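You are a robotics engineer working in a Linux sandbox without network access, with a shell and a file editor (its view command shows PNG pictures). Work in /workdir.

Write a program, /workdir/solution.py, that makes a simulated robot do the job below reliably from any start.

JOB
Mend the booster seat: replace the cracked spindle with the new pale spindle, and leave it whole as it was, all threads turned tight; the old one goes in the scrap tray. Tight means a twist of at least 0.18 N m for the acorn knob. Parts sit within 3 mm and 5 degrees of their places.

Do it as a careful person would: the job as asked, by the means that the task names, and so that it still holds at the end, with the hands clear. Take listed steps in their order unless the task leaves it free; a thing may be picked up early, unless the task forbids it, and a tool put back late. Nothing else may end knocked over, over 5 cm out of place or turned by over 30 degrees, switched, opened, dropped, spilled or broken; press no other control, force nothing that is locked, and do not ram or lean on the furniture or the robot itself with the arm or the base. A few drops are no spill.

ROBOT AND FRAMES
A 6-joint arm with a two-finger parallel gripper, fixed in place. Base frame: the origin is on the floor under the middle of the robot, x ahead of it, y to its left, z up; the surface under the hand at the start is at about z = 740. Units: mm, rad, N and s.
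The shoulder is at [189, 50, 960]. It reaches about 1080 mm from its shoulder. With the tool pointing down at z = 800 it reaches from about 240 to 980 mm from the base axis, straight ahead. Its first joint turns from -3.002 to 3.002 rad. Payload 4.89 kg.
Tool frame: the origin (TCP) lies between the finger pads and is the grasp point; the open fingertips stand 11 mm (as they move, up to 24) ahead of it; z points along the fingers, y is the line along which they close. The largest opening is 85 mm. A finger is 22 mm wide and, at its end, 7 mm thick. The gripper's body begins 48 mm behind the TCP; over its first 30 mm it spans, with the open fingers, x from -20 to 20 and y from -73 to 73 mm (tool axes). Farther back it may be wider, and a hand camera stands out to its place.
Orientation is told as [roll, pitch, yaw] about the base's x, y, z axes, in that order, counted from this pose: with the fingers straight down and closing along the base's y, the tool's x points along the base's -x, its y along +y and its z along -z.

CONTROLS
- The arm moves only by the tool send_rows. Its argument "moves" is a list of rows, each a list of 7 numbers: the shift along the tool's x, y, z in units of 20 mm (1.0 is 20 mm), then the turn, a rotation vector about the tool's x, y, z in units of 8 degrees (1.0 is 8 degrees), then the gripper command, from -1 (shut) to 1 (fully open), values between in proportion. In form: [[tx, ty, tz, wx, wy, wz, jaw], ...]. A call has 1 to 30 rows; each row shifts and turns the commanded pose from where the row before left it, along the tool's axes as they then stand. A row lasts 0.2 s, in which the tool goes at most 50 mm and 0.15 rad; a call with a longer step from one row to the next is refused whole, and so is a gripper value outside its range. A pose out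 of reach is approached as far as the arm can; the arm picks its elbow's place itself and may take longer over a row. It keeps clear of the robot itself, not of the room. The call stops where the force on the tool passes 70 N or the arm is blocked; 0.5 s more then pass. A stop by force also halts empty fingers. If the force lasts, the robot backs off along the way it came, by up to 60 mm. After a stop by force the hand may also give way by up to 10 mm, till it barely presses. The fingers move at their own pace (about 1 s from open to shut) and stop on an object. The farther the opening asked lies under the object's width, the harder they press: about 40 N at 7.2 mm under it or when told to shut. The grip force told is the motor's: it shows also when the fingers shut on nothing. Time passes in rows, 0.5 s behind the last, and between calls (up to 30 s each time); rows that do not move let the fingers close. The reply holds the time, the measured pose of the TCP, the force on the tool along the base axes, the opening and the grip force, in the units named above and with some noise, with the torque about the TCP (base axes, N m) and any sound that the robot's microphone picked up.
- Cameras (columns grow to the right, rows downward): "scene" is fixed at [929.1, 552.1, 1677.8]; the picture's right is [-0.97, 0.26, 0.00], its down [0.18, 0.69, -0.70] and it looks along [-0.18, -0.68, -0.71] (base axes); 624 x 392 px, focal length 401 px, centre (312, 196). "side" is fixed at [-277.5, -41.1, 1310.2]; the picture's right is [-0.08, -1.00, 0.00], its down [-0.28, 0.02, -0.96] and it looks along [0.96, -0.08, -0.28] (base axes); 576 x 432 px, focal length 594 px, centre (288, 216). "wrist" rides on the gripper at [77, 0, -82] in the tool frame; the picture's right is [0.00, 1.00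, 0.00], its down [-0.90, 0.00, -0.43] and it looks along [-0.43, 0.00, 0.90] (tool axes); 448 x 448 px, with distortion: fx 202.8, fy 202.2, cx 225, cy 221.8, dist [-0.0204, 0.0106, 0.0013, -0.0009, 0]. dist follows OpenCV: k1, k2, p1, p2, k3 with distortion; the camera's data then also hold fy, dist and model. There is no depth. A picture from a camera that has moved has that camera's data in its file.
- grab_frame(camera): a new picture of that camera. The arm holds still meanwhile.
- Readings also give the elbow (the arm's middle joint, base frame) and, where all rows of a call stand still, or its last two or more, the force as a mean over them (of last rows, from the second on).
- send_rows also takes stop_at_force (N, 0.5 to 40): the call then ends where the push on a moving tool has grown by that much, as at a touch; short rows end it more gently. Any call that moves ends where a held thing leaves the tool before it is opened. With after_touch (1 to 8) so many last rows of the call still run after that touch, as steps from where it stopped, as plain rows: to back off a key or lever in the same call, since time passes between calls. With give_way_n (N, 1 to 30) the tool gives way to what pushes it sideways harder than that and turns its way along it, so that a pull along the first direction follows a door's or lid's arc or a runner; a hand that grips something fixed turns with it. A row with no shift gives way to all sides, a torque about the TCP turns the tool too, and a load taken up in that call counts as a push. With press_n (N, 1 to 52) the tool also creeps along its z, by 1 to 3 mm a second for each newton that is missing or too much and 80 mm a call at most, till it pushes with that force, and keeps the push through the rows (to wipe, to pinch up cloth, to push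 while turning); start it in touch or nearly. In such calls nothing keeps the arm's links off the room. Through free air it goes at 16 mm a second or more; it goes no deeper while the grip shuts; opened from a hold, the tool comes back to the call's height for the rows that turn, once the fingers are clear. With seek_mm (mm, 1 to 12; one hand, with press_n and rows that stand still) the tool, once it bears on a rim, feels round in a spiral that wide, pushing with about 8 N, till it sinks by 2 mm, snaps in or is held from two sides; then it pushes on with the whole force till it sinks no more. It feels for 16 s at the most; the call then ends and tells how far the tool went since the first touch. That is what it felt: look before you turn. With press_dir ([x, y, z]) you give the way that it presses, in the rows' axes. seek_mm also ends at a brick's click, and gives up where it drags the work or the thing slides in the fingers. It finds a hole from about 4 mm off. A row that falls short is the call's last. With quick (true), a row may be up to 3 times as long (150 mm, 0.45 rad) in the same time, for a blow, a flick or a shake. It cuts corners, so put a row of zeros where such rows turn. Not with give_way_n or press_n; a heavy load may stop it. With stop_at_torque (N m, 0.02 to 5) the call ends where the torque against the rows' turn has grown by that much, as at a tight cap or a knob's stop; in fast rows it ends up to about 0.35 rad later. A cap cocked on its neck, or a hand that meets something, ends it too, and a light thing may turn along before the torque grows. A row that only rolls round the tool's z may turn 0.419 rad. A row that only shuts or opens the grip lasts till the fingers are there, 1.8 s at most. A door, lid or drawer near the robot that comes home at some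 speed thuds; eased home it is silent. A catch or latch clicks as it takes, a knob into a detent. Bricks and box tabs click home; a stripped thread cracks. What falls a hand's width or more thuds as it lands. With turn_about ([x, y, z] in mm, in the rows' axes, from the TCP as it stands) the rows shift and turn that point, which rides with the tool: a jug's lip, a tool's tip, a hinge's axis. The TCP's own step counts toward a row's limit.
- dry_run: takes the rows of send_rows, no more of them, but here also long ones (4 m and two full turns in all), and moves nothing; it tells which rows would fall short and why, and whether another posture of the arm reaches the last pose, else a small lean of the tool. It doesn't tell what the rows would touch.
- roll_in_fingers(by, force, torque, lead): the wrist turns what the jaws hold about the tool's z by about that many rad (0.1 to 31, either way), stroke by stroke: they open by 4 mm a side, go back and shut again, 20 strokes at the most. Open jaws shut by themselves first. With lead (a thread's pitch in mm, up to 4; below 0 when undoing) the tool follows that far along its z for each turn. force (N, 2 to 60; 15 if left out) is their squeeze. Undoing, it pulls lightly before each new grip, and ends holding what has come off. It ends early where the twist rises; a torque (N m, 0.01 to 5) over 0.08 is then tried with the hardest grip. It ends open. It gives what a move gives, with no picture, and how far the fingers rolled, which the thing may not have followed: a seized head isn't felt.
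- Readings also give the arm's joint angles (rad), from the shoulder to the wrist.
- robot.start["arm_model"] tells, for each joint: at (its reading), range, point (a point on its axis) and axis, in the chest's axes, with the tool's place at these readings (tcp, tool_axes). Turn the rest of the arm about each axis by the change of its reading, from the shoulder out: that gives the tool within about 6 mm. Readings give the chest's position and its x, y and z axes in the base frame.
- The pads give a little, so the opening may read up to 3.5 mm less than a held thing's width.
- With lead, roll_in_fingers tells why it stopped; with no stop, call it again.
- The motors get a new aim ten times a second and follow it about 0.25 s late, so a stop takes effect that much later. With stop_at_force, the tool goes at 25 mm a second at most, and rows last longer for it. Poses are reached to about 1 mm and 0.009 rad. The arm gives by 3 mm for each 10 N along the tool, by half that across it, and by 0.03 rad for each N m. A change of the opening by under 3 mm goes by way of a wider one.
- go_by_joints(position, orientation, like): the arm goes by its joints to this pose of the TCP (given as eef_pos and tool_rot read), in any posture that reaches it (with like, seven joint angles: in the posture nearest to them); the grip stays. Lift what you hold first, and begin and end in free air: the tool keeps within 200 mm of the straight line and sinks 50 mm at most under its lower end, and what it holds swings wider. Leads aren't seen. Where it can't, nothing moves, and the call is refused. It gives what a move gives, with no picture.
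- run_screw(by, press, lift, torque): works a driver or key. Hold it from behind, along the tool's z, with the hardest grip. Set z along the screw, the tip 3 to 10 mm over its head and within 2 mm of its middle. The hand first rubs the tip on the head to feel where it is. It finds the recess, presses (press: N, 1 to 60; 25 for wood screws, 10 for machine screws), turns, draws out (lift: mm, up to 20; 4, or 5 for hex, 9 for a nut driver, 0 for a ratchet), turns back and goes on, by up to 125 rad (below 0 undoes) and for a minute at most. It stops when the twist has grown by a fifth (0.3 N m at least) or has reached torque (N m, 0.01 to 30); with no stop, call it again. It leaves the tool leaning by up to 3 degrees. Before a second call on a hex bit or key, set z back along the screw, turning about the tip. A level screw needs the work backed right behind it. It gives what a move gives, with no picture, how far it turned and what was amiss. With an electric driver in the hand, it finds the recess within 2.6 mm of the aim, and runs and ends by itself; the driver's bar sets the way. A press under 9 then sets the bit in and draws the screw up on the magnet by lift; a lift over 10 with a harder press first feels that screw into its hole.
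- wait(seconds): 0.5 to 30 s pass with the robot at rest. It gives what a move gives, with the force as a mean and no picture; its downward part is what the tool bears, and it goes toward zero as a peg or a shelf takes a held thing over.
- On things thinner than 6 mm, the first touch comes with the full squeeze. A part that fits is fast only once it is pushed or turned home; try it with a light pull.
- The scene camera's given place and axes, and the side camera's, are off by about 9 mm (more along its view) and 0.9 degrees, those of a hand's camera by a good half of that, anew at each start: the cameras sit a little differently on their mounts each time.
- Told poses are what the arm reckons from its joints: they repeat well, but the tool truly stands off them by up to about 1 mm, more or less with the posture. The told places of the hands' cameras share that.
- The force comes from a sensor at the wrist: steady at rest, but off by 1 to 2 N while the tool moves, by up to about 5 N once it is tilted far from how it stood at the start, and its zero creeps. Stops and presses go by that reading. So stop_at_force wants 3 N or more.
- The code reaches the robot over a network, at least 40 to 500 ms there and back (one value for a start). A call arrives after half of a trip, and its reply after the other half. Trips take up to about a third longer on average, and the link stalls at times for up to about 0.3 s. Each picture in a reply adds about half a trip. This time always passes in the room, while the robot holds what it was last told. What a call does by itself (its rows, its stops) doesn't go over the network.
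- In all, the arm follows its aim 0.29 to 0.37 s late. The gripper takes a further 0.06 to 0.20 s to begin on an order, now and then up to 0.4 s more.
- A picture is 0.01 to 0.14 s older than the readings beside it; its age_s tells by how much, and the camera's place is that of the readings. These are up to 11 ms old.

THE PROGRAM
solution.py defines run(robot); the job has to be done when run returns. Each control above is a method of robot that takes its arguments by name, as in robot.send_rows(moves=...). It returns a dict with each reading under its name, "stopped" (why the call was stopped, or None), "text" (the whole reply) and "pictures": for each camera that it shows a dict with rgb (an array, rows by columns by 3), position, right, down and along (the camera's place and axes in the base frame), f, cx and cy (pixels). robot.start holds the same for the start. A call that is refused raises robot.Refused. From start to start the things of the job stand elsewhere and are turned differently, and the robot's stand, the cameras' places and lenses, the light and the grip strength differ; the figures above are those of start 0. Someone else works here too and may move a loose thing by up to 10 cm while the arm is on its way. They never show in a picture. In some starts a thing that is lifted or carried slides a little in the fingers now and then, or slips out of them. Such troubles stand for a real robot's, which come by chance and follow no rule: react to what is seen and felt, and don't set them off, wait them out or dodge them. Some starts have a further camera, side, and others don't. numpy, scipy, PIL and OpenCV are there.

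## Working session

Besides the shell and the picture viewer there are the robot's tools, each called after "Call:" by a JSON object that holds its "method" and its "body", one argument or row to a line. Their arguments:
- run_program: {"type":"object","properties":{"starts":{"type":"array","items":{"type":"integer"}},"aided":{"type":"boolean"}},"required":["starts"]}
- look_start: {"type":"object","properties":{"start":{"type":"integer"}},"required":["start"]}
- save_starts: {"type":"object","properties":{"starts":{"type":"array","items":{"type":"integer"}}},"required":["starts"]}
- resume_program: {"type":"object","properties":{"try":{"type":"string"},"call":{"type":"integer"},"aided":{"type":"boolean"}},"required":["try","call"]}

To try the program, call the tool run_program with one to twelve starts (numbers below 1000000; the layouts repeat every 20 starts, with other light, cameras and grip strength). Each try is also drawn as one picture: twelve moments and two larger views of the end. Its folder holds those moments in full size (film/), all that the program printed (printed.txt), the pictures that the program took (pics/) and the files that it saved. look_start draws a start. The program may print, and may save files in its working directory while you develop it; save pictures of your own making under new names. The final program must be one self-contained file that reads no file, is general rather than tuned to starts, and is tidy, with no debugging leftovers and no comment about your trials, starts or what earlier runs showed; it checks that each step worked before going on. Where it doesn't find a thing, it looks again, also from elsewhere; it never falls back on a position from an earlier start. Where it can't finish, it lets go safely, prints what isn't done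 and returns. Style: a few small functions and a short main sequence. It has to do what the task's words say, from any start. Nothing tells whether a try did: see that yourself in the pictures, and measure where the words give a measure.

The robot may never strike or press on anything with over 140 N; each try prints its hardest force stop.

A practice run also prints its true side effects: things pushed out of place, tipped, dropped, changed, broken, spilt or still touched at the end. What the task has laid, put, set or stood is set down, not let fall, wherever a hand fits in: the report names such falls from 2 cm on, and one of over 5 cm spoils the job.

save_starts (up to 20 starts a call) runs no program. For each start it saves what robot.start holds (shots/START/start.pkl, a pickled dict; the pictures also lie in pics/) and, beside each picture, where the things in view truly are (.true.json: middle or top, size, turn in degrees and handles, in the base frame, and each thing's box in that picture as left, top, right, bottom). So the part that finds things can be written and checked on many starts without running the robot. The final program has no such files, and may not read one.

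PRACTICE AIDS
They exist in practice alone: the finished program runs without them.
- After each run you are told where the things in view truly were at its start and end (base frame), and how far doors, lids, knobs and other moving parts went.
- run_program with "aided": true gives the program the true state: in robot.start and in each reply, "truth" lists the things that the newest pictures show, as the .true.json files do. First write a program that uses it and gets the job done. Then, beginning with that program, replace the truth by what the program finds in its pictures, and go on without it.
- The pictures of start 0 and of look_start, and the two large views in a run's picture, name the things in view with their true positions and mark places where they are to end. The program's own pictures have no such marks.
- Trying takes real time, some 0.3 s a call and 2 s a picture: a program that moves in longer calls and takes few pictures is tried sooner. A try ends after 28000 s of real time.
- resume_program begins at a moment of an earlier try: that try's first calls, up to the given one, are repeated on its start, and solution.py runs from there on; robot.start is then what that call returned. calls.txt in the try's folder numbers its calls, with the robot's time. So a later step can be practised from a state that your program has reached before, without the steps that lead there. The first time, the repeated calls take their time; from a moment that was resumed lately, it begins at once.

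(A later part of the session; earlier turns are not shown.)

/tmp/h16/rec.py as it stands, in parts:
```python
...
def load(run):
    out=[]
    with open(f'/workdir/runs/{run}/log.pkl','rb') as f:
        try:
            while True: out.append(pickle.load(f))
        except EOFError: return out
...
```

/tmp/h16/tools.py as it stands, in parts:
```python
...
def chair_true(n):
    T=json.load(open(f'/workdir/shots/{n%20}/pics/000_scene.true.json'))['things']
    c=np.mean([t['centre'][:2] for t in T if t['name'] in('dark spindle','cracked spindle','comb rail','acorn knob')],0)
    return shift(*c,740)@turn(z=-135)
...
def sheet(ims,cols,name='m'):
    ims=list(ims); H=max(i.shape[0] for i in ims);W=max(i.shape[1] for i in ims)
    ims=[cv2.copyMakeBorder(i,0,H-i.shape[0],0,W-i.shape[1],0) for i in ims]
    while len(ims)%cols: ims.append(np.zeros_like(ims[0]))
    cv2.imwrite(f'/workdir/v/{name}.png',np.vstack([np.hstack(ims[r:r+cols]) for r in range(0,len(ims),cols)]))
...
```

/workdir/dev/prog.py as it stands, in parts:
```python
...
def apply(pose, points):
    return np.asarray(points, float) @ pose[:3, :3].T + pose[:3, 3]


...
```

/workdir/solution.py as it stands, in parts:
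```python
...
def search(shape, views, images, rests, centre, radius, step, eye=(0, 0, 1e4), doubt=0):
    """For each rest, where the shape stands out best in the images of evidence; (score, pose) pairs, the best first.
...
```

Call:
{"method": "run_program", "body": {
  "starts": [112,113,114,115,116,117,118,119,120,121,122,123]
}}

```text
start 112: the program ran to its end; ended at 903 s after 373 calls; force stops 0; side effects: none; picture: runs/043_start112/film.png
truly, at the start (base frame, mm): dark spindle middle [870.0, -215.0, 875.0], turned -135.0 degrees; pale spindle middle [629.0, -387.0, 825.0], turned -105.0 degrees; dark spindle middle [811.0, -275.0, 875.0], turned -135.0 degrees; dark spindle middle [781.0, -305.0, 875.0], turned -135.0 degrees; comb rail middle [826.0, -260.0, 964.0], turned -135.0 degrees; acorn knob middle [900.0, -186.0, 986.0], turned -135.0 degrees; acorn knob middle [752.0, -334.0, 986.0], turned -135.0 degrees; cracked spindle middle [841.0, -245.0, 875.0], turned -135.0 degrees; scrap top [1032.0, -28.0, 744.0], turned -133.0 degrees
truly, at the end (base frame, mm): dark spindle middle [871.0, -215.0, 875.0], turned -135.0 degrees; pale spindle middle [841.0, -245.0, 875.0], turned -105.0 degrees; dark spindle middle [811.0, -275.0, 875.0], turned -135.0 degrees; dark spindle middle [782.0, -305.0, 875.0], turned -135.0 degrees; comb rail middle [826.0, -260.0, 964.0], turned -135.0 degrees; acorn knob middle [900.0, -185.0, 986.0], turned 138.0 degrees; acorn knob middle [752.0, -335.0, 986.0], turned 163.0 degrees; cracked spindle middle [1048.0, -52.0, 752.0], turned -54.0 degrees; scrap top [1030.0, -26.0, 744.0], turned -134.0 degrees; booster seat middle [770.0, -204.0, 860.0], turned -135.0 degrees
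The seat is mended and the cracked spindle lies in the tray.

start 113: the program ran to its end; ended at 871 s after 368 calls; force stops 0; side effects: none; picture: runs/043_start113/film.png
truly, at the start (base frame, mm): dark spindle middle [764.0, -251.0, 875.0], turned -135.0 degrees; pale spindle middle [516.0, -427.0, 825.0], turned -153.0 degrees; dark spindle middle [705.0, -310.0, 875.0], turned -135.0 degrees; dark spindle middle [675.0, -340.0, 875.0], turned -135.0 degrees; comb rail middle [720.0, -295.0, 964.0], turned -135.0 degrees; acorn knob middle [794.0, -221.0, 986.0], turned -135.0 degrees; acorn knob middle [646.0, -370.0, 986.0], turned -135.0 degrees; cracked spindle middle [735.0, -281.0, 875.0], turned -135.0 degrees; scrap top [926.0, -63.0, 744.0], turned -133.0 degrees; spindle stand middle [516.0, -427.0, 752.0], turned -153.0 degrees
truly, at the end (base frame, mm): dark spindle middle [764.0, -251.0, 875.0], turned -135.0 degrees; pale spindle middle [734.0, -281.0, 875.0], turned -153.0 degrees; dark spindle middle [705.0, -311.0, 875.0], turned -135.0 degrees; dark spindle middle [675.0, -341.0, 875.0], turned -135.0 degrees; comb rail middle [719.0, -296.0, 964.0], turned -135.0 degrees; acorn knob middle [794.0, -222.0, 986.0], turned 159.0 degrees; acorn knob middle [646.0, -370.0, 986.0], turned 151.0 degrees; cracked spindle middle [950.0, -81.0, 752.0], turned 148.0 degrees; scrap top [925.0, -62.0, 744.0], turned -132.0 degrees; booster seat middle [664.0, -240.0, 860.0], turned -135.0 degrees
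The seat is mended and the cracked spindle lies in the tray.

start 114: the program ran to its end; ended at 921 s after 388 calls; force stops 0; side effects: none; picture: runs/043_start114/film.png
truly, at the start (base frame, mm): dark spindle middle [800.0, -216.0, 875.0], turned -135.0 degrees; pale spindle middle [666.0, -479.0, 825.0], turned -132.0 degrees; dark spindle middle [740.0, -275.0, 875.0], turned -135.0 degrees; dark spindle middle [711.0, -305.0, 875.0], turned -135.0 degrees; comb rail middle [755.0, -260.0, 964.0], turned -135.0 degrees; acorn knob middle [829.0, -186.0, 986.0], turned -135.0 degrees; acorn knob middle [681.0, -334.0, 986.0], turned -135.0 degrees; cracked spindle middle [770.0, -245.0, 875.0], turned -135.0 degrees; scrap top [962.0, -28.0, 744.0], turned -133.0 degrees
truly, at the end (base frame, mm): dark spindle middle [800.0, -215.0, 875.0], turned -136.0 degrees; pale spindle middle [770.0, -245.0, 875.0], turned -133.0 degrees; dark spindle middle [740.0, -274.0, 875.0], turned -136.0 degrees; dark spindle middle [710.0, -304.0, 875.0], turned -136.0 degrees; comb rail middle [756.0, -260.0, 964.0], turned -136.0 degrees; acorn knob middle [830.0, -186.0, 986.0], turned -5.0 degrees; acorn knob middle [680.0, -333.0, 986.0], turned 162.0 degrees; cracked spindle middle [986.0, -45.0, 752.0], turned 148.0 degrees; scrap top [960.0, -27.0, 744.0], turned -132.0 degrees; booster seat middle [700.0, -203.0, 860.0], turned -136.0 degrees
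screw_on_right_knob: the right knob is not between the fingers
The seat is mended and the cracked spindle lies in the tray.

start 115: the program ran to its end; ended at 888 s after 383 calls; force stops 0; side effects: none; picture: runs/043_start115/film.png
truly, at the start (base frame, mm): dark spindle middle [800.0, -286.0, 875.0], turned -135.0 degrees; pale spindle middle [478.0, -399.0, 825.0], turned -152.0 degrees; dark spindle middle [740.0, -346.0, 875.0], turned -135.0 degrees; dark spindle middle [711.0, -375.0, 875.0], turned -135.0 degrees; comb rail middle [755.0, -331.0, 964.0], turned -135.0 degrees; acorn knob middle [829.0, -257.0, 986.0], turned -135.0 degrees; acorn knob middle [681.0, -405.0, 986.0], turned -135.0 degrees; cracked spindle middle [770.0, -316.0, 875.0], turned -135.0 degrees; scrap top [962.0, -99.0, 744.0], turned -133.0 degrees
truly, at the end (base frame, mm): dark spindle middle [801.0, -286.0, 875.0], turned -135.0 degrees; pale spindle middle [771.0, -316.0, 875.0], turned -152.0 degrees; dark spindle middle [741.0, -345.0, 875.0], turned -135.0 degrees; dark spindle middle [712.0, -375.0, 875.0], turned -135.0 degrees; comb rail middle [756.0, -330.0, 964.0], turned -135.0 degrees; acorn knob middle [830.0, -256.0, 986.0], turned 155.0 degrees; acorn knob middle [682.0, -405.0, 986.0], turned 150.0 degrees; cracked spindle middle [962.0, -100.0, 752.0], turned 134.0 degrees; scrap top [960.0, -98.0, 744.0], turned -134.0 degrees; booster seat middle [700.0, -275.0, 860.0], turned -135.0 degrees
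The seat is mended and the cracked spindle lies in the tray.

start 116: the program ran to its end; ended at 852 s after 382 calls; force stops 0; side effects: none; picture: runs/043_start116/film.png
truly, at the start (base frame, mm): dark spindle middle [800.0, -216.0, 875.0], turned -135.0 degrees; pale spindle middle [604.0, -440.0, 825.0], turned -153.0 degrees; dark spindle middle [740.0, -275.0, 875.0], turned -135.0 degrees; dark spindle middle [711.0, -305.0, 875.0], turned -135.0 degrees; comb rail middle [755.0, -260.0, 964.0], turned -135.0 degrees; acorn knob middle [829.0, -186.0, 986.0], turned -135.0 degrees; acorn knob middle [681.0, -334.0, 986.0], turned -135.0 degrees; cracked spindle middle [770.0, -245.0, 875.0], turned -135.0 degrees; scrap top [962.0, -28.0, 744.0], turned -133.0 degrees; booster seat middle [699.0, -204.0, 860.0], turned -135.0 degrees
truly, at the end (base frame, mm): dark spindle middle [799.0, -215.0, 875.0], turned -134.0 degrees; pale spindle middle [770.0, -244.0, 875.0], turned -153.0 degrees; dark spindle middle [741.0, -275.0, 875.0], turned -135.0 degrees; dark spindle middle [711.0, -304.0, 875.0], turned -134.0 degrees; comb rail middle [755.0, -259.0, 964.0], turned -135.0 degrees; acorn knob middle [829.0, -185.0, 986.0], turned 76.0 degrees; acorn knob middle [682.0, -334.0, 986.0], turned 98.0 degrees; cracked spindle middle [978.0, -40.0, 752.0], turned -48.0 degrees; scrap top [960.0, -26.0, 744.0], turned -132.0 degrees; booster seat middle [699.0, -204.0, 860.0], turned -135.0 degrees
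The seat is mended and the cracked spindle lies in the tray.

start 117: the program ran to its end; ended at 868 s after 366 calls; force stops 0; side effects: none; picture: runs/043_start117/film.png
truly, at the start (base frame, mm): dark spindle middle [623.0, -251.0, 875.0], turned -135.0 degrees; pale spindle middle [431.0, -546.0, 825.0], turned -106.0 degrees; dark spindle middle [564.0, -310.0, 875.0], turned -135.0 degrees; dark spindle middle [534.0, -340.0, 875.0], turned -135.0 degrees; comb rail middle [578.0, -295.0, 964.0], turned -135.0 degrees; acorn knob middle [653.0, -221.0, 986.0], turned -135.0 degrees; acorn knob middle [504.0, -370.0, 986.0], turned -135.0 degrees; cracked spindle middle [593.0, -281.0, 875.0], turned -135.0 degrees; scrap top [785.0, -63.0, 744.0], turned -133.0 degrees
truly, at the end (base frame, mm): dark spindle middle [625.0, -249.0, 875.0], turned -134.0 degrees; pale spindle middle [596.0, -279.0, 875.0], turned -106.0 degrees; dark spindle middle [566.0, -309.0, 875.0], turned -134.0 degrees; dark spindle middle [537.0, -339.0, 875.0], turned -134.0 degrees; comb rail middle [582.0, -294.0, 964.0], turned -134.0 degrees; acorn knob middle [654.0, -219.0, 986.0], turned 57.0 degrees; acorn knob middle [508.0, -369.0, 986.0], turned 73.0 degrees; cracked spindle middle [782.0, -61.0, 752.0], turned -43.0 degrees; scrap top [785.0, -63.0, 744.0], turned -133.0 degrees; booster seat middle [525.0, -239.0, 860.0], turned -134.0 degrees
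The seat is mended and the cracked spindle lies in the tray.

start 118: the program ran to its end; ended at 818 s after 369 calls; force stops 0; side effects: none; picture: runs/043_start118/film.png
truly, at the start (base frame, mm): dark spindle middle [800.0, -145.0, 875.0], turned -135.0 degrees; pale spindle middle [458.0, -270.0, 825.0], turned -139.0 degrees; dark spindle middle [740.0, -204.0, 875.0], turned -135.0 degrees; dark spindle middle [711.0, -234.0, 875.0], turned -135.0 degrees; comb rail middle [755.0, -190.0, 964.0], turned -135.0 degrees; acorn knob middle [829.0, -115.0, 986.0], turned -135.0 degrees; acorn knob middle [681.0, -264.0, 986.0], turned -135.0 degrees; cracked spindle middle [770.0, -175.0, 875.0], turned -135.0 degrees; scrap top [962.0, 42.0, 744.0], turned -133.0 degrees
truly, at the end (base frame, mm): dark spindle middle [801.0, -145.0, 875.0], turned -135.0 degrees; pale spindle middle [771.0, -175.0, 875.0], turned -140.0 degrees; dark spindle middle [742.0, -204.0, 875.0], turned -135.0 degrees; dark spindle middle [712.0, -234.0, 875.0], turned -135.0 degrees; comb rail middle [757.0, -189.0, 964.0], turned -135.0 degrees; acorn knob middle [831.0, -115.0, 986.0], turned 10.0 degrees; acorn knob middle [682.0, -264.0, 986.0], turned 23.0 degrees; cracked spindle middle [980.0, 20.0, 752.0], turned -54.0 degrees; scrap top [960.0, 44.0, 744.0], turned -134.0 degrees; booster seat middle [701.0, -134.0, 860.0], turned -135.0 degrees
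The seat is mended and the cracked spindle lies in the tray.

start 119: the program ran to its end; ended at 788 s after 367 calls; force stops 0; side effects: none; picture: runs/043_start119/film.png
truly, at the start (base frame, mm): dark spindle middle [729.0, -286.0, 875.0], turned -135.0 degrees; pale spindle middle [480.0, -453.0, 825.0], turned -104.0 degrees; dark spindle middle [670.0, -346.0, 875.0], turned -135.0 degrees; dark spindle middle [640.0, -375.0, 875.0], turned -135.0 degrees; comb rail middle [685.0, -331.0, 964.0], turned -135.0 degrees; acorn knob middle [759.0, -257.0, 986.0], turned -135.0 degrees; acorn knob middle [610.0, -405.0, 986.0], turned -135.0 degrees; cracked spindle middle [699.0, -316.0, 875.0], turned -135.0 degrees; scrap top [891.0, -99.0, 744.0], turned -133.0 degrees; booster seat middle [629.0, -275.0, 860.0], turned -135.0 degrees
truly, at the end (base frame, mm): dark spindle middle [731.0, -285.0, 875.0], turned -135.0 degrees; pale spindle middle [701.0, -315.0, 875.0], turned -104.0 degrees; dark spindle middle [672.0, -345.0, 875.0], turned -135.0 degrees; dark spindle middle [642.0, -374.0, 875.0], turned -135.0 degrees; comb rail middle [687.0, -330.0, 964.0], turned -135.0 degrees; acorn knob middle [761.0, -256.0, 986.0], turned 29.0 degrees; acorn knob middle [612.0, -404.0, 986.0], turned 149.0 degrees; cracked spindle middle [898.0, -101.0, 752.0], turned -41.0 degrees; scrap top [889.0, -97.0, 744.0], turned -132.0 degrees; booster seat middle [631.0, -274.0, 860.0], turned -135.0 degrees
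The seat is mended and the cracked spindle lies in the tray.

start 120: the program ran to its end; ended at 803 s after 381 calls; force stops 0; side effects: none; picture: runs/043_start120/film.png
truly, at the start (base frame, mm): dark spindle middle [729.0, -145.0, 875.0], turned -135.0 degrees; pale spindle middle [541.0, -445.0, 825.0], turned -127.0 degrees; dark spindle middle [670.0, -204.0, 875.0], turned -135.0 degrees; dark spindle middle [640.0, -234.0, 875.0], turned -135.0 degrees; comb rail middle [685.0, -189.0, 964.0], turned -135.0 degrees; acorn knob middle [759.0, -115.0, 986.0], turned -135.0 degrees; acorn knob middle [610.0, -264.0, 986.0], turned -135.0 degrees; cracked spindle middle [699.0, -175.0, 875.0], turned -135.0 degrees; scrap top [891.0, 43.0, 744.0], turned -133.0 degrees
truly, at the end (base frame, mm): dark spindle middle [728.0, -147.0, 875.0], turned -135.0 degrees; pale spindle middle [699.0, -177.0, 875.0], turned -126.0 degrees; dark spindle middle [669.0, -206.0, 875.0], turned -135.0 degrees; dark spindle middle [639.0, -236.0, 875.0], turned -135.0 degrees; comb rail middle [683.0, -191.0, 964.0], turned -135.0 degrees; acorn knob middle [758.0, -117.0, 986.0], turned 155.0 degrees; acorn knob middle [609.0, -265.0, 986.0], turned 67.0 degrees; cracked spindle middle [895.0, 41.0, 752.0], turned -42.0 degrees; scrap top [890.0, 44.0, 744.0], turned -132.0 degrees; booster seat middle [628.0, -135.0, 860.0], turned -135.0 degrees
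screw_on_right_knob: the right knob is not where it was
The seat is mended and the cracked spindle lies in the tray.

start 121: the program ran to its end; ended at 1323 s after 545 calls; force stops 0; side effects: none; picture: runs/043_start121/film.png
truly, at the start (base frame, mm): dark spindle middle [694.0, -180.0, 875.0], turned -135.0 degrees; pale spindle middle [396.0, -358.0, 825.0], turned -102.0 degrees; dark spindle middle [634.0, -240.0, 875.0], turned -135.0 degrees; dark spindle middle [605.0, -269.0, 875.0], turned -135.0 degrees; comb rail middle [649.0, -225.0, 964.0], turned -135.0 degrees; acorn knob middle [723.0, -150.0, 986.0], turned -135.0 degrees; acorn knob middle [575.0, -299.0, 986.0], turned -135.0 degrees; cracked spindle middle [664.0, -210.0, 875.0], turned -135.0 degrees; scrap top [856.0, 7.0, 744.0], turned -133.0 degrees
truly, at the end (base frame, mm): dark spindle middle [693.0, -184.0, 875.0], turned -136.0 degrees; pale spindle middle [663.0, -213.0, 876.0], turned 171.0 degrees; dark spindle middle [633.0, -242.0, 875.0], turned -136.0 degrees; dark spindle middle [603.0, -272.0, 875.0], turned -136.0 degrees; comb rail middle [648.0, -228.0, 964.0], turned -136.0 degrees; acorn knob middle [723.0, -154.0, 986.0], turned -76.0 degrees; acorn knob middle [573.0, -301.0, 986.0], turned 64.0 degrees; cracked spindle middle [854.0, 7.0, 752.0], turned -43.0 degrees; scrap top [856.0, 7.0, 744.0], turned -133.0 degrees; booster seat middle [593.0, -171.0, 860.0], turned -136.0 degrees
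insert_new_spindle: the new spindle has slipped out of the fingers
insert_new_spindle: the new spindle has slipped out of the fingers
insert_new_spindle: stopped in row 6: the held thing left the tool; the commanded pose is now the measured one
The seat is mended and the cracked spindle lies in the tray.

start 122: the program ran to its end; ended at 832 s after 372 calls; force stops 0; side effects: none; picture: runs/043_start122/film.png
truly, at the start (base frame, mm): dark spindle middle [800.0, -216.0, 875.0], turned -135.0 degrees; pale spindle middle [591.0, -393.0, 825.0], turned -123.0 degrees; dark spindle middle [740.0, -275.0, 875.0], turned -135.0 degrees; dark spindle middle [711.0, -305.0, 875.0], turned -135.0 degrees; comb rail middle [755.0, -260.0, 964.0], turned -135.0 degrees; acorn knob middle [829.0, -186.0, 986.0], turned -135.0 degrees; acorn knob middle [681.0, -334.0, 986.0], turned -135.0 degrees; cracked spindle middle [770.0, -245.0, 875.0], turned -135.0 degrees; scrap top [962.0, -28.0, 744.0], turned -133.0 degrees
truly, at the end (base frame, mm): dark spindle middle [800.0, -216.0, 875.0], turned -135.0 degrees; pale spindle middle [771.0, -246.0, 875.0], turned -120.0 degrees; dark spindle middle [741.0, -275.0, 875.0], turned -135.0 degrees; dark spindle middle [711.0, -305.0, 875.0], turned -135.0 degrees; comb rail middle [756.0, -261.0, 964.0], turned -135.0 degrees; acorn knob middle [830.0, -186.0, 986.0], turned 88.0 degrees; acorn knob middle [681.0, -335.0, 986.0], turned -36.0 degrees; cracked spindle middle [985.0, -43.0, 752.0], turned 148.0 degrees; scrap top [960.0, -26.0, 744.0], turned -132.0 degrees; booster seat middle [700.0, -205.0, 860.0], turned -135.0 degrees
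The seat is mended and the cracked spindle lies in the tray.

start 123: the program ran to its end; ended at 758 s after 368 calls; force stops 0; side effects: none; picture: runs/043_start123/film.png
truly, at the start (base frame, mm): dark spindle middle [694.0, -251.0, 875.0], turned -135.0 degrees; pale spindle middle [451.0, -464.0, 825.0], turned -120.0 degrees; dark spindle middle [634.0, -310.0, 875.0], turned -135.0 degrees; dark spindle middle [605.0, -340.0, 875.0], turned -135.0 degrees; comb rail middle [649.0, -296.0, 964.0], turned -135.0 degrees; acorn knob middle [723.0, -221.0, 986.0], turned -135.0 degrees; acorn knob middle [575.0, -370.0, 986.0], turned -135.0 degrees; cracked spindle middle [664.0, -281.0, 875.0], turned -135.0 degrees; scrap top [856.0, -64.0, 744.0], turned -133.0 degrees
truly, at the end (base frame, mm): dark spindle middle [693.0, -252.0, 875.0], turned -135.0 degrees; pale spindle middle [663.0, -281.0, 875.0], turned -119.0 degrees; dark spindle middle [633.0, -311.0, 875.0], turned -135.0 degrees; dark spindle middle [603.0, -341.0, 875.0], turned -135.0 degrees; comb rail middle [648.0, -296.0, 964.0], turned -135.0 degrees; acorn knob middle [723.0, -222.0, 986.0], turned 155.0 degrees; acorn knob middle [574.0, -370.0, 986.0], turned 147.0 degrees; cracked spindle middle [855.0, -63.0, 752.0], turned -42.0 degrees; scrap top [856.0, -64.0, 744.0], turned -133.0 degrees; booster seat middle [593.0, -240.0, 860.0], turned -135.0 degrees
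The seat is mended and the cracked spindle lies in the tray.
```

View /workdir/runs/043_start121/film.png

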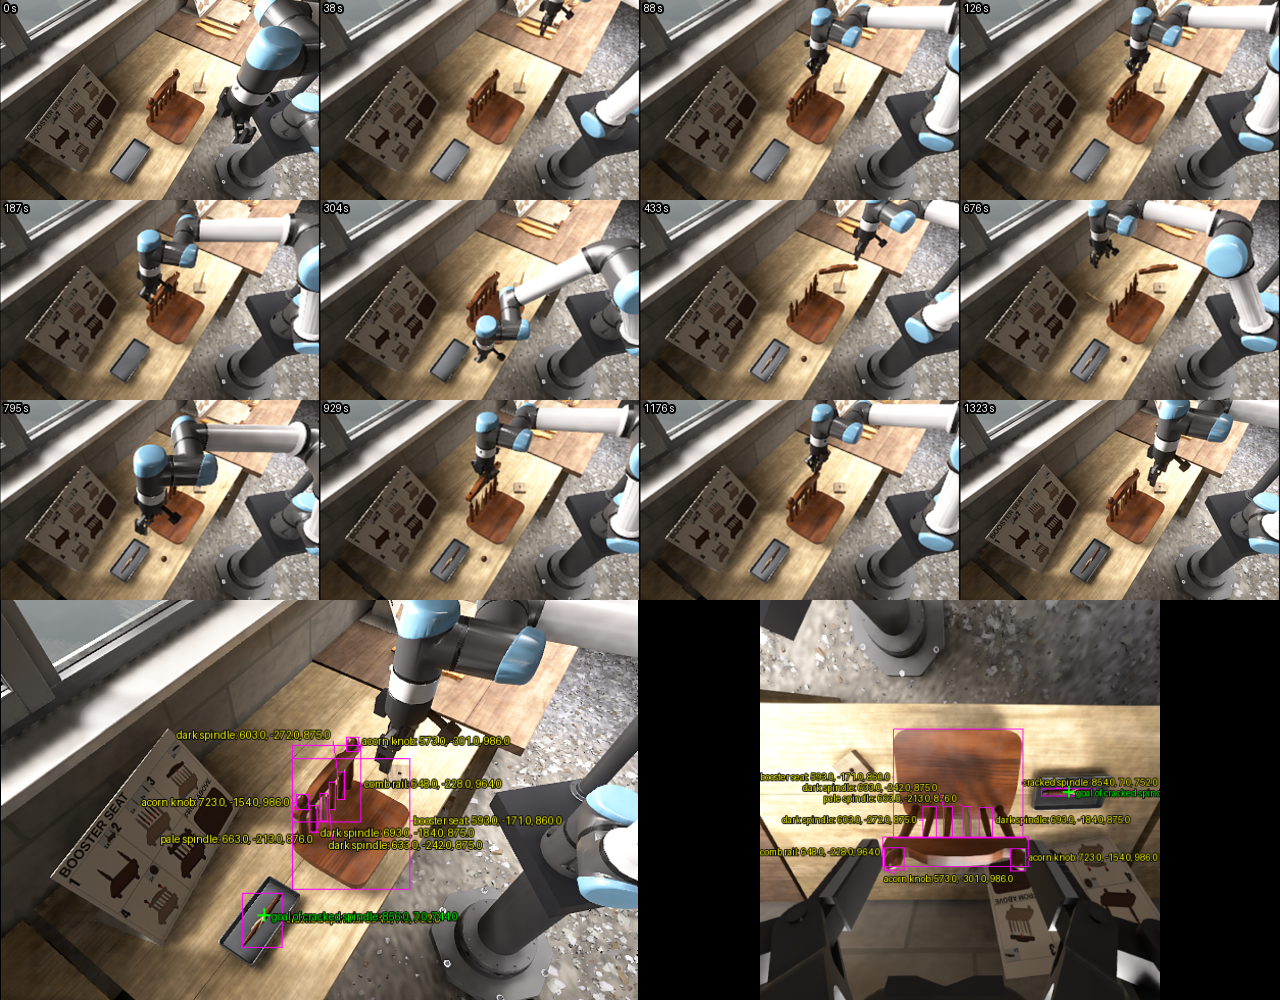

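```bash
cd /workdir/dev; python3 -c "
import cv2,numpy as np,glob
ims=[]
for s in (121,120):
    fs=sorted(glob.glob(f'../runs/043_start{s}/pics/*_wrist.png'),key=lambda f:int(f.split('/')[-1].split('_')[0]))[-2:]
    ims.append(np.hstack([cv2.resize(cv2.imread(f)[90:300,80:370],None,fx=2.4,fy=2.4,interpolation=cv2.INTER_CUBIC) for f in fs]))
cv2.imwrite('../v/m.png',np.vstack(ims))"; ls ../runs/043_start121/pics/*_wrist.png | xargs -n1 basename | tr '\n' ' '
```

```text
000_wrist.png 004_wrist.png 007_wrist.png 011_wrist.png 015_wrist.png 017_wrist.png 020_wrist.png 022_wrist.png 025_wrist.png 030_wrist.png 035_wrist.png 096_wrist.png 108_wrist.png 113_wrist.png 163_wrist.png 174_wrist.png 179_wrist.png 182_wrist.png 186_wrist.png 196_wrist.png 198_wrist.png 203_wrist.png 208_wrist.png 215_wrist.png 218_wrist.png 224_wrist.png 229_wrist.png 232_wrist.png 234_wrist.png 238_wrist.png 249_wrist.png 251_wrist.png 253_wrist.png 255_wrist.png 258_wrist.png 260_wrist.png 262_wrist.png 264_wrist.png 268_wrist.png 271_wrist.png 273_wrist.png 278_wrist.png 282_wrist.png 289_wrist.png 300_wrist.png 304_wrist.png 319_wrist.png 322_wrist.png 324_wrist.png 326_wrist.png 329_wrist.png 331_wrist.png 333_wrist.png 335_wrist.png 337_wrist.png 339_wrist.png 343_wrist.png 346_wrist.png 350_wrist.png 355_wrist.png 362_wrist.png 374_wrist.png 378_wrist.png 387_wrist.png 390_wrist.png 392_wrist.png 395_wrist.png 397_wrist.png 399_wrist.png 401_wrist.png 403_wrist.png 405_wrist.png 408_wrist.png 410_wrist.png 413_wrist.png 417_wrist.png 421_wrist.png 427_wrist.png 432_wrist.png 440_wrist.png 442_wrist.png 446_wrist.png 449_wrist.png 453_wrist.png 458_wrist.png 461_wrist.png 467_wrist.png 475_wrist.png 479_wrist.png 483_wrist.png 490_wrist.png 492_wrist.png 498_wrist.png 537_wrist.png 541_wrist.png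 545_wrist.png 551_wrist.png 553_wrist.png 560_wrist.png 598_wrist.png 602_wrist.png 
```

View /workdir/v/m.png

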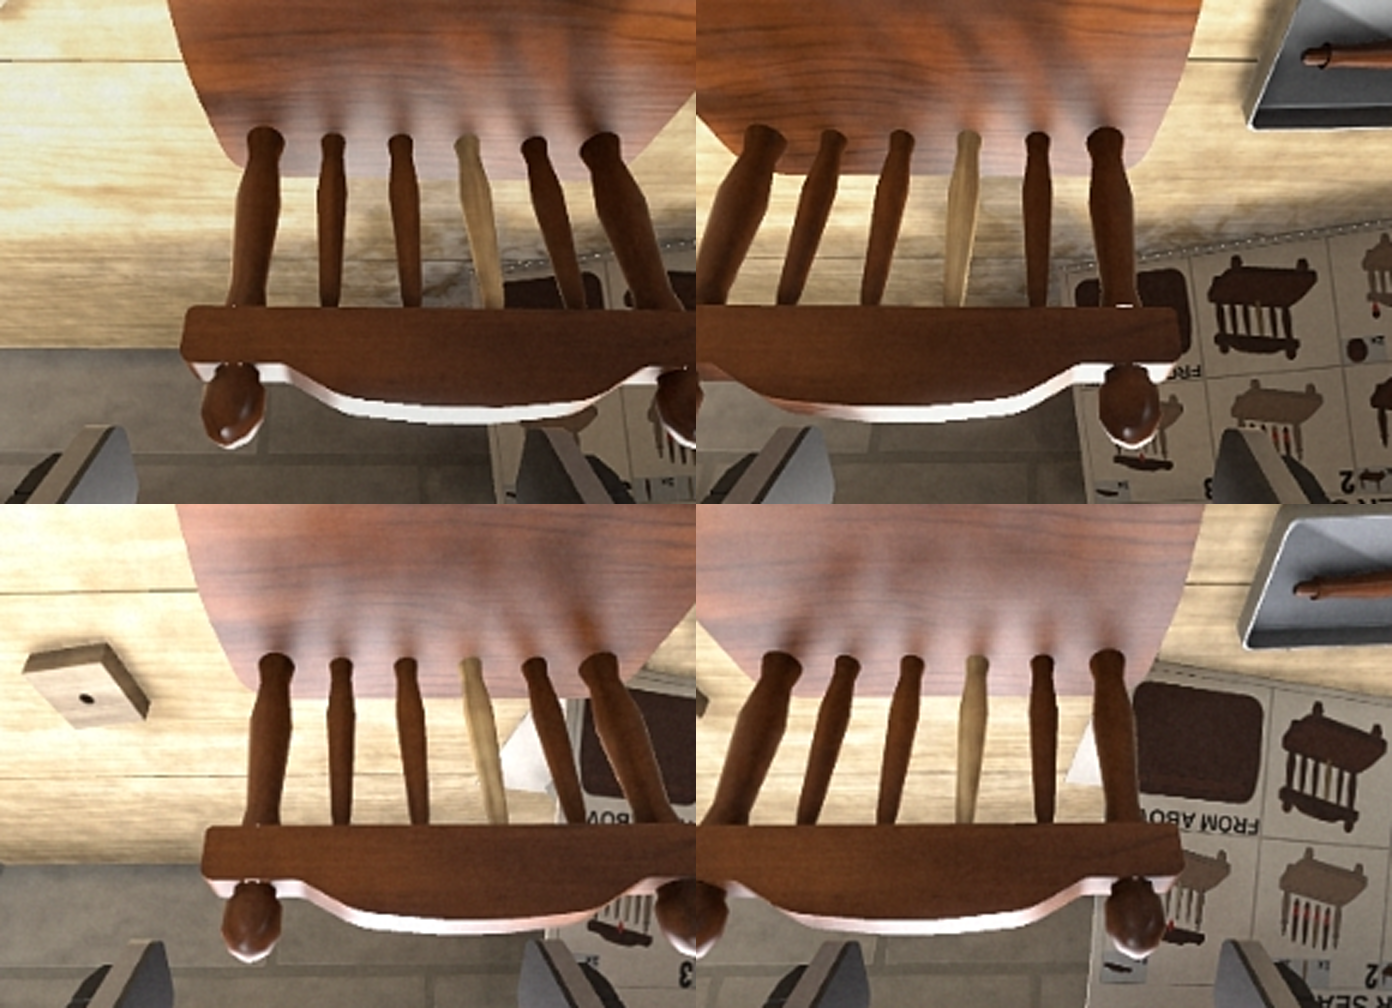

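```bash
cd /workdir/dev; python3 -c "
import cv2,numpy as np,json
from tools import *
T=chair_true(121)
ns=[232,234,238,249,278,282,289,300,304,350,355,362,374,378,421,427]
ims=[]
for n in ns:
    p=json.load(open(f'../runs/043_start121/pics/{n:03d}_wrist.json')); im=cv2.imread(f'../runs/043_start121/pics/{n:03d}_wrist.png'); im=cv2.resize(im,(336,336))
    q=apply(inv(T),p['position']).round().astype(int); cv2.putText(im,f'{n} {q}',(4,16),0,.5,(255,255,0),2); ims.append(im)
sheet(ims,4)"; awk '$2>440 && $2<860 {printf "%s:%s%s ", $1,$2,($4=="grab_frame"?"*":"")}' ../runs/043_start121/calls.txt
```

```text
194:442.8 195:443.1* 196:444.8 197:446.2 198:448.9 199:449.2* 200:451.3 201:453.1 202:454.9 203:457.8 204:458.8 205:460.8 206:463.8 207:466.0 208:469.4 209:469.7* 210:472.1 211:472.5* 212:476.3 213:476.6* 214:479.4 215:479.7* 216:483.7 217:484.1* 218:488.7 219:489.0* 220:493.6 221:494.0* 222:496.8 223:497.1* 224:511.0 225:515.9 226:516.2* 227:518.2 228:520.0 229:520.3* 230:522.5 231:522.9* 232:535.8 233:539.2 234:545.8 235:546.2* 236:547.8 237:549.2 238:551.4 239:551.8* 240:553.8 241:555.7 242:558.1 243:561.9 244:573.0 245:573.3* 246:574.9 247:576.4 248:577.8 249:579.5 250:581.1 251:582.7 252:584.6 253:586.0 254:588.0 255:589.4 256:589.8* 257:591.4 258:592.8 259:595.1 260:595.5* 261:597.7 262:599.6 263:601.8 264:607.2 265:608.6 266:610.1 267:611.5 268:613.2 269:614.4 270:616.0 271:619.0 272:620.8 273:623.8 274:624.2* 275:626.8 276:630.0 277:630.4* 278:632.8 279:633.1* 280:636.9 281:637.2* 282:640.0 283:640.4* 284:644.4 285:644.7* 286:649.3 287:649.6* 288:654.2 289:654.6* 290:657.4 291:657.7* 292:671.2 293:671.5* 294:673.5 295:676.0 296:676.3* 297:677.9 298:679.9 299:680.2* 300:693.6 301:699.4 302:709.1 303:709.5* 304:711.1 305:712.5 306:714.7 307:715.1* 308:717.1 309:719.0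 310:721.8 311:728.8 312:730.8 313:741.8 314:742.1* 315:743.8 316:745.2 317:746.6 318:748.2 319:749.8 320:751.4 321:753.3 322:754.7 323:756.7 324:758.1 325:758.4* 326:760.1 327:761.5 328:763.6 329:764.0* 330:766.0 331:767.9 332:770.0 333:771.2 334:772.8 335:775.8 336:777.4 337:781.6 338:782.0* 339:784.5 340:787.8 341:788.1* 342:790.5 343:790.8* 344:794.6 345:795.0* 346:797.7 347:798.1* 348:802.1 349:802.4* 350:807.0 351:807.3* 352:811.9 353:812.3* 354:815.1 355:815.4* 356:827.4 357:832.3 358:832.6* 359:834.6 360:835.0* 361:837.2 362:837.5* 363:849.0 364:853.2 365:854.6 366:854.9* 367:856.5 368:858.0 
```

View /workdir/v/m.png

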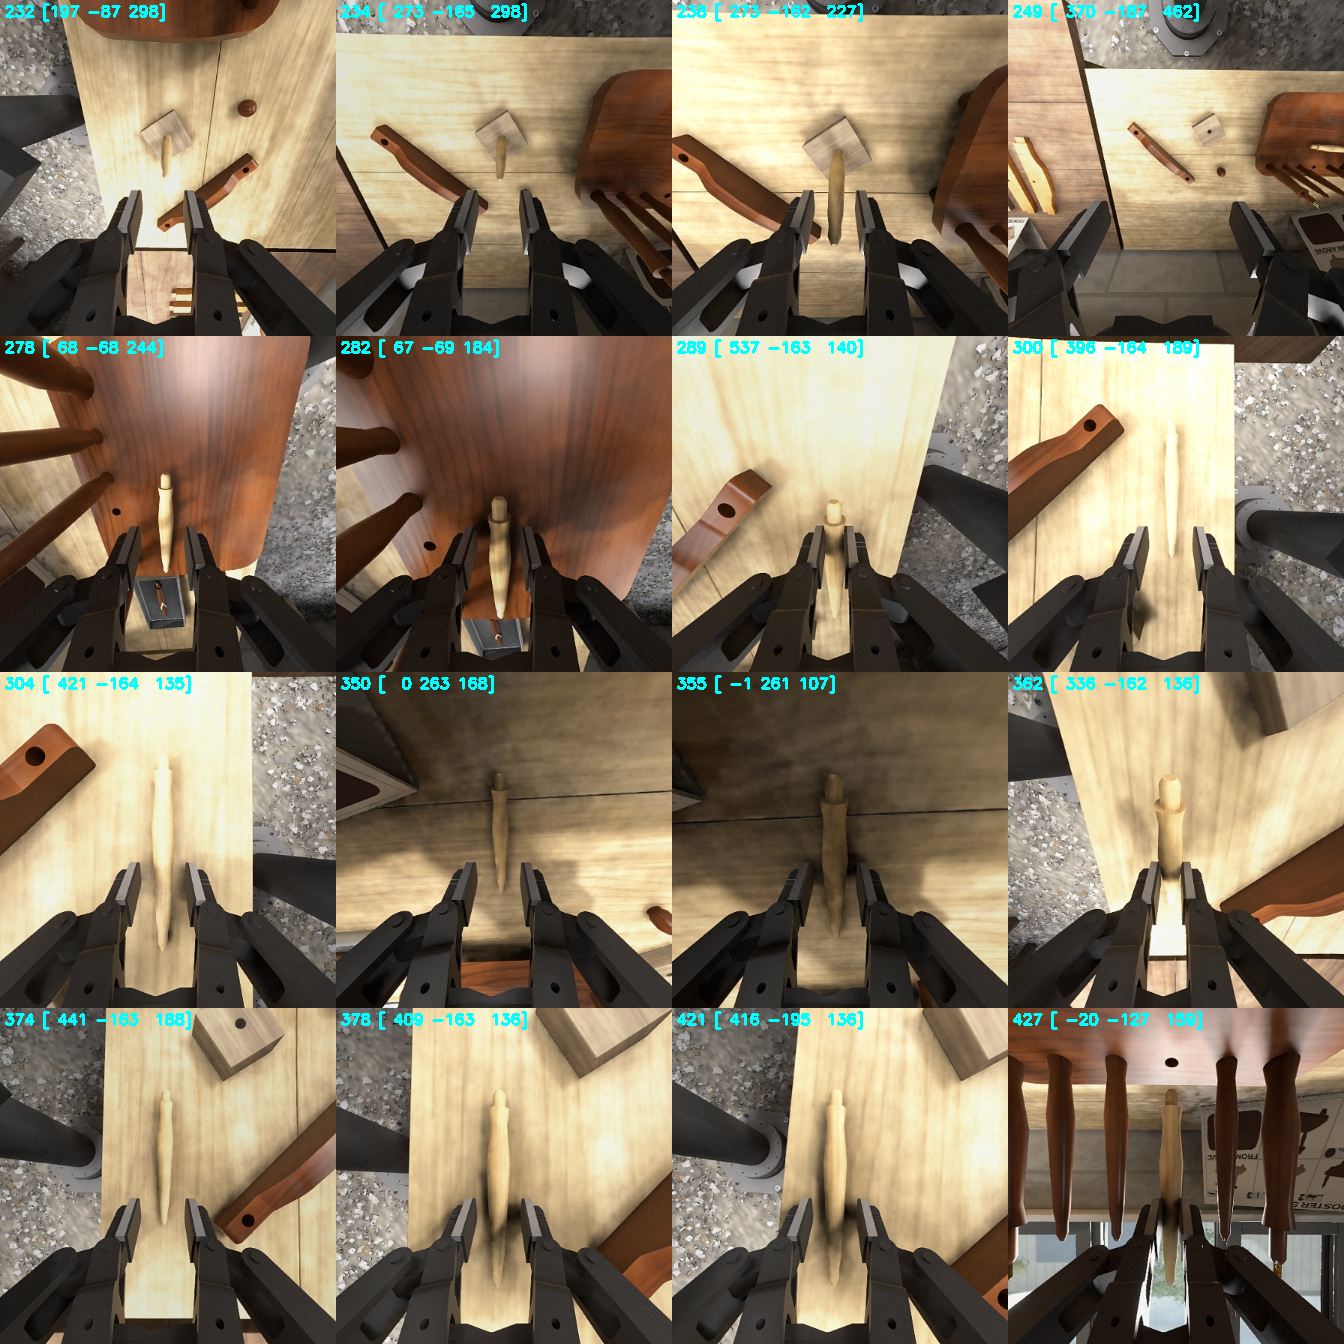

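```bash
cd /workdir; cmp solution.py runs/043_start123/solution.py && echo same; python3 - <<'E'
import ast,re
s=open('solution.py').read(); t=ast.parse(s)
names=[n.id for n in ast.walk(t) if isinstance(n,ast.Name) and isinstance(n.ctx,ast.Load)]+[n.attr for n in ast.walk(t) if isinstance(n,ast.Attribute) and isinstance(n.ctx,ast.Load)]
for n in ast.walk(t):
    if isinstance(n,(ast.FunctionDef,ast.ClassDef)) and n.name not in names and n.name not in('run','__init__'): print('unused def',n.name)
    if isinstance(n,ast.FunctionDef):
        loads={m.id for m in ast.walk(n) if isinstance(m,ast.Name) and isinstance(m.ctx,ast.Load)}
        for m in ast.walk(n):
            if isinstance(m,ast.Name) and isinstance(m.ctx,ast.Store) and m.id not in loads and m.id!='_': print('unused var',n.name,m.id)
    if isinstance(n,(ast.Import,ast.ImportFrom)):
        for a in n.names:
            if (a.asname or a.name) not in names: print('unused import',a.name)
for n in t.body:
    if isinstance(n,ast.Assign):
        for m in n.targets:
            if m.id not in names: print('unused const',m.id)
print('longest function',max((n.end_lineno-n.lineno+1,n.name) for n in ast.walk(t) if isinstance(n,ast.FunctionDef)))
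print([l for l in s.split('\n') if re.search(r'\bopen\(|pickle|truth|trial|debug|TODO|start \d|print\(',l)])
E
cat runs/043_start1*/printed.txt | sort | uniq -c
```

```text
same
longest function (37, 'fit')
['            print(f"{step.__name__}: {setback}")', '        print("Not done:", ", ".join(step.__name__.replace("_", " ") for step in steps))', '        print("The seat is mended and the cracked spindle lies in the tray.")']
     12 The seat is mended and the cracked spindle lies in the tray.
      1 insert_new_spindle: stopped in row 6: the held thing left the tool; the commanded pose is now the measured one
      2 insert_new_spindle: the new spindle has slipped out of the fingers
      1 screw_on_right_knob: the right knob is not between the fingers
      1 screw_on_right_knob: the right knob is not where it was
```

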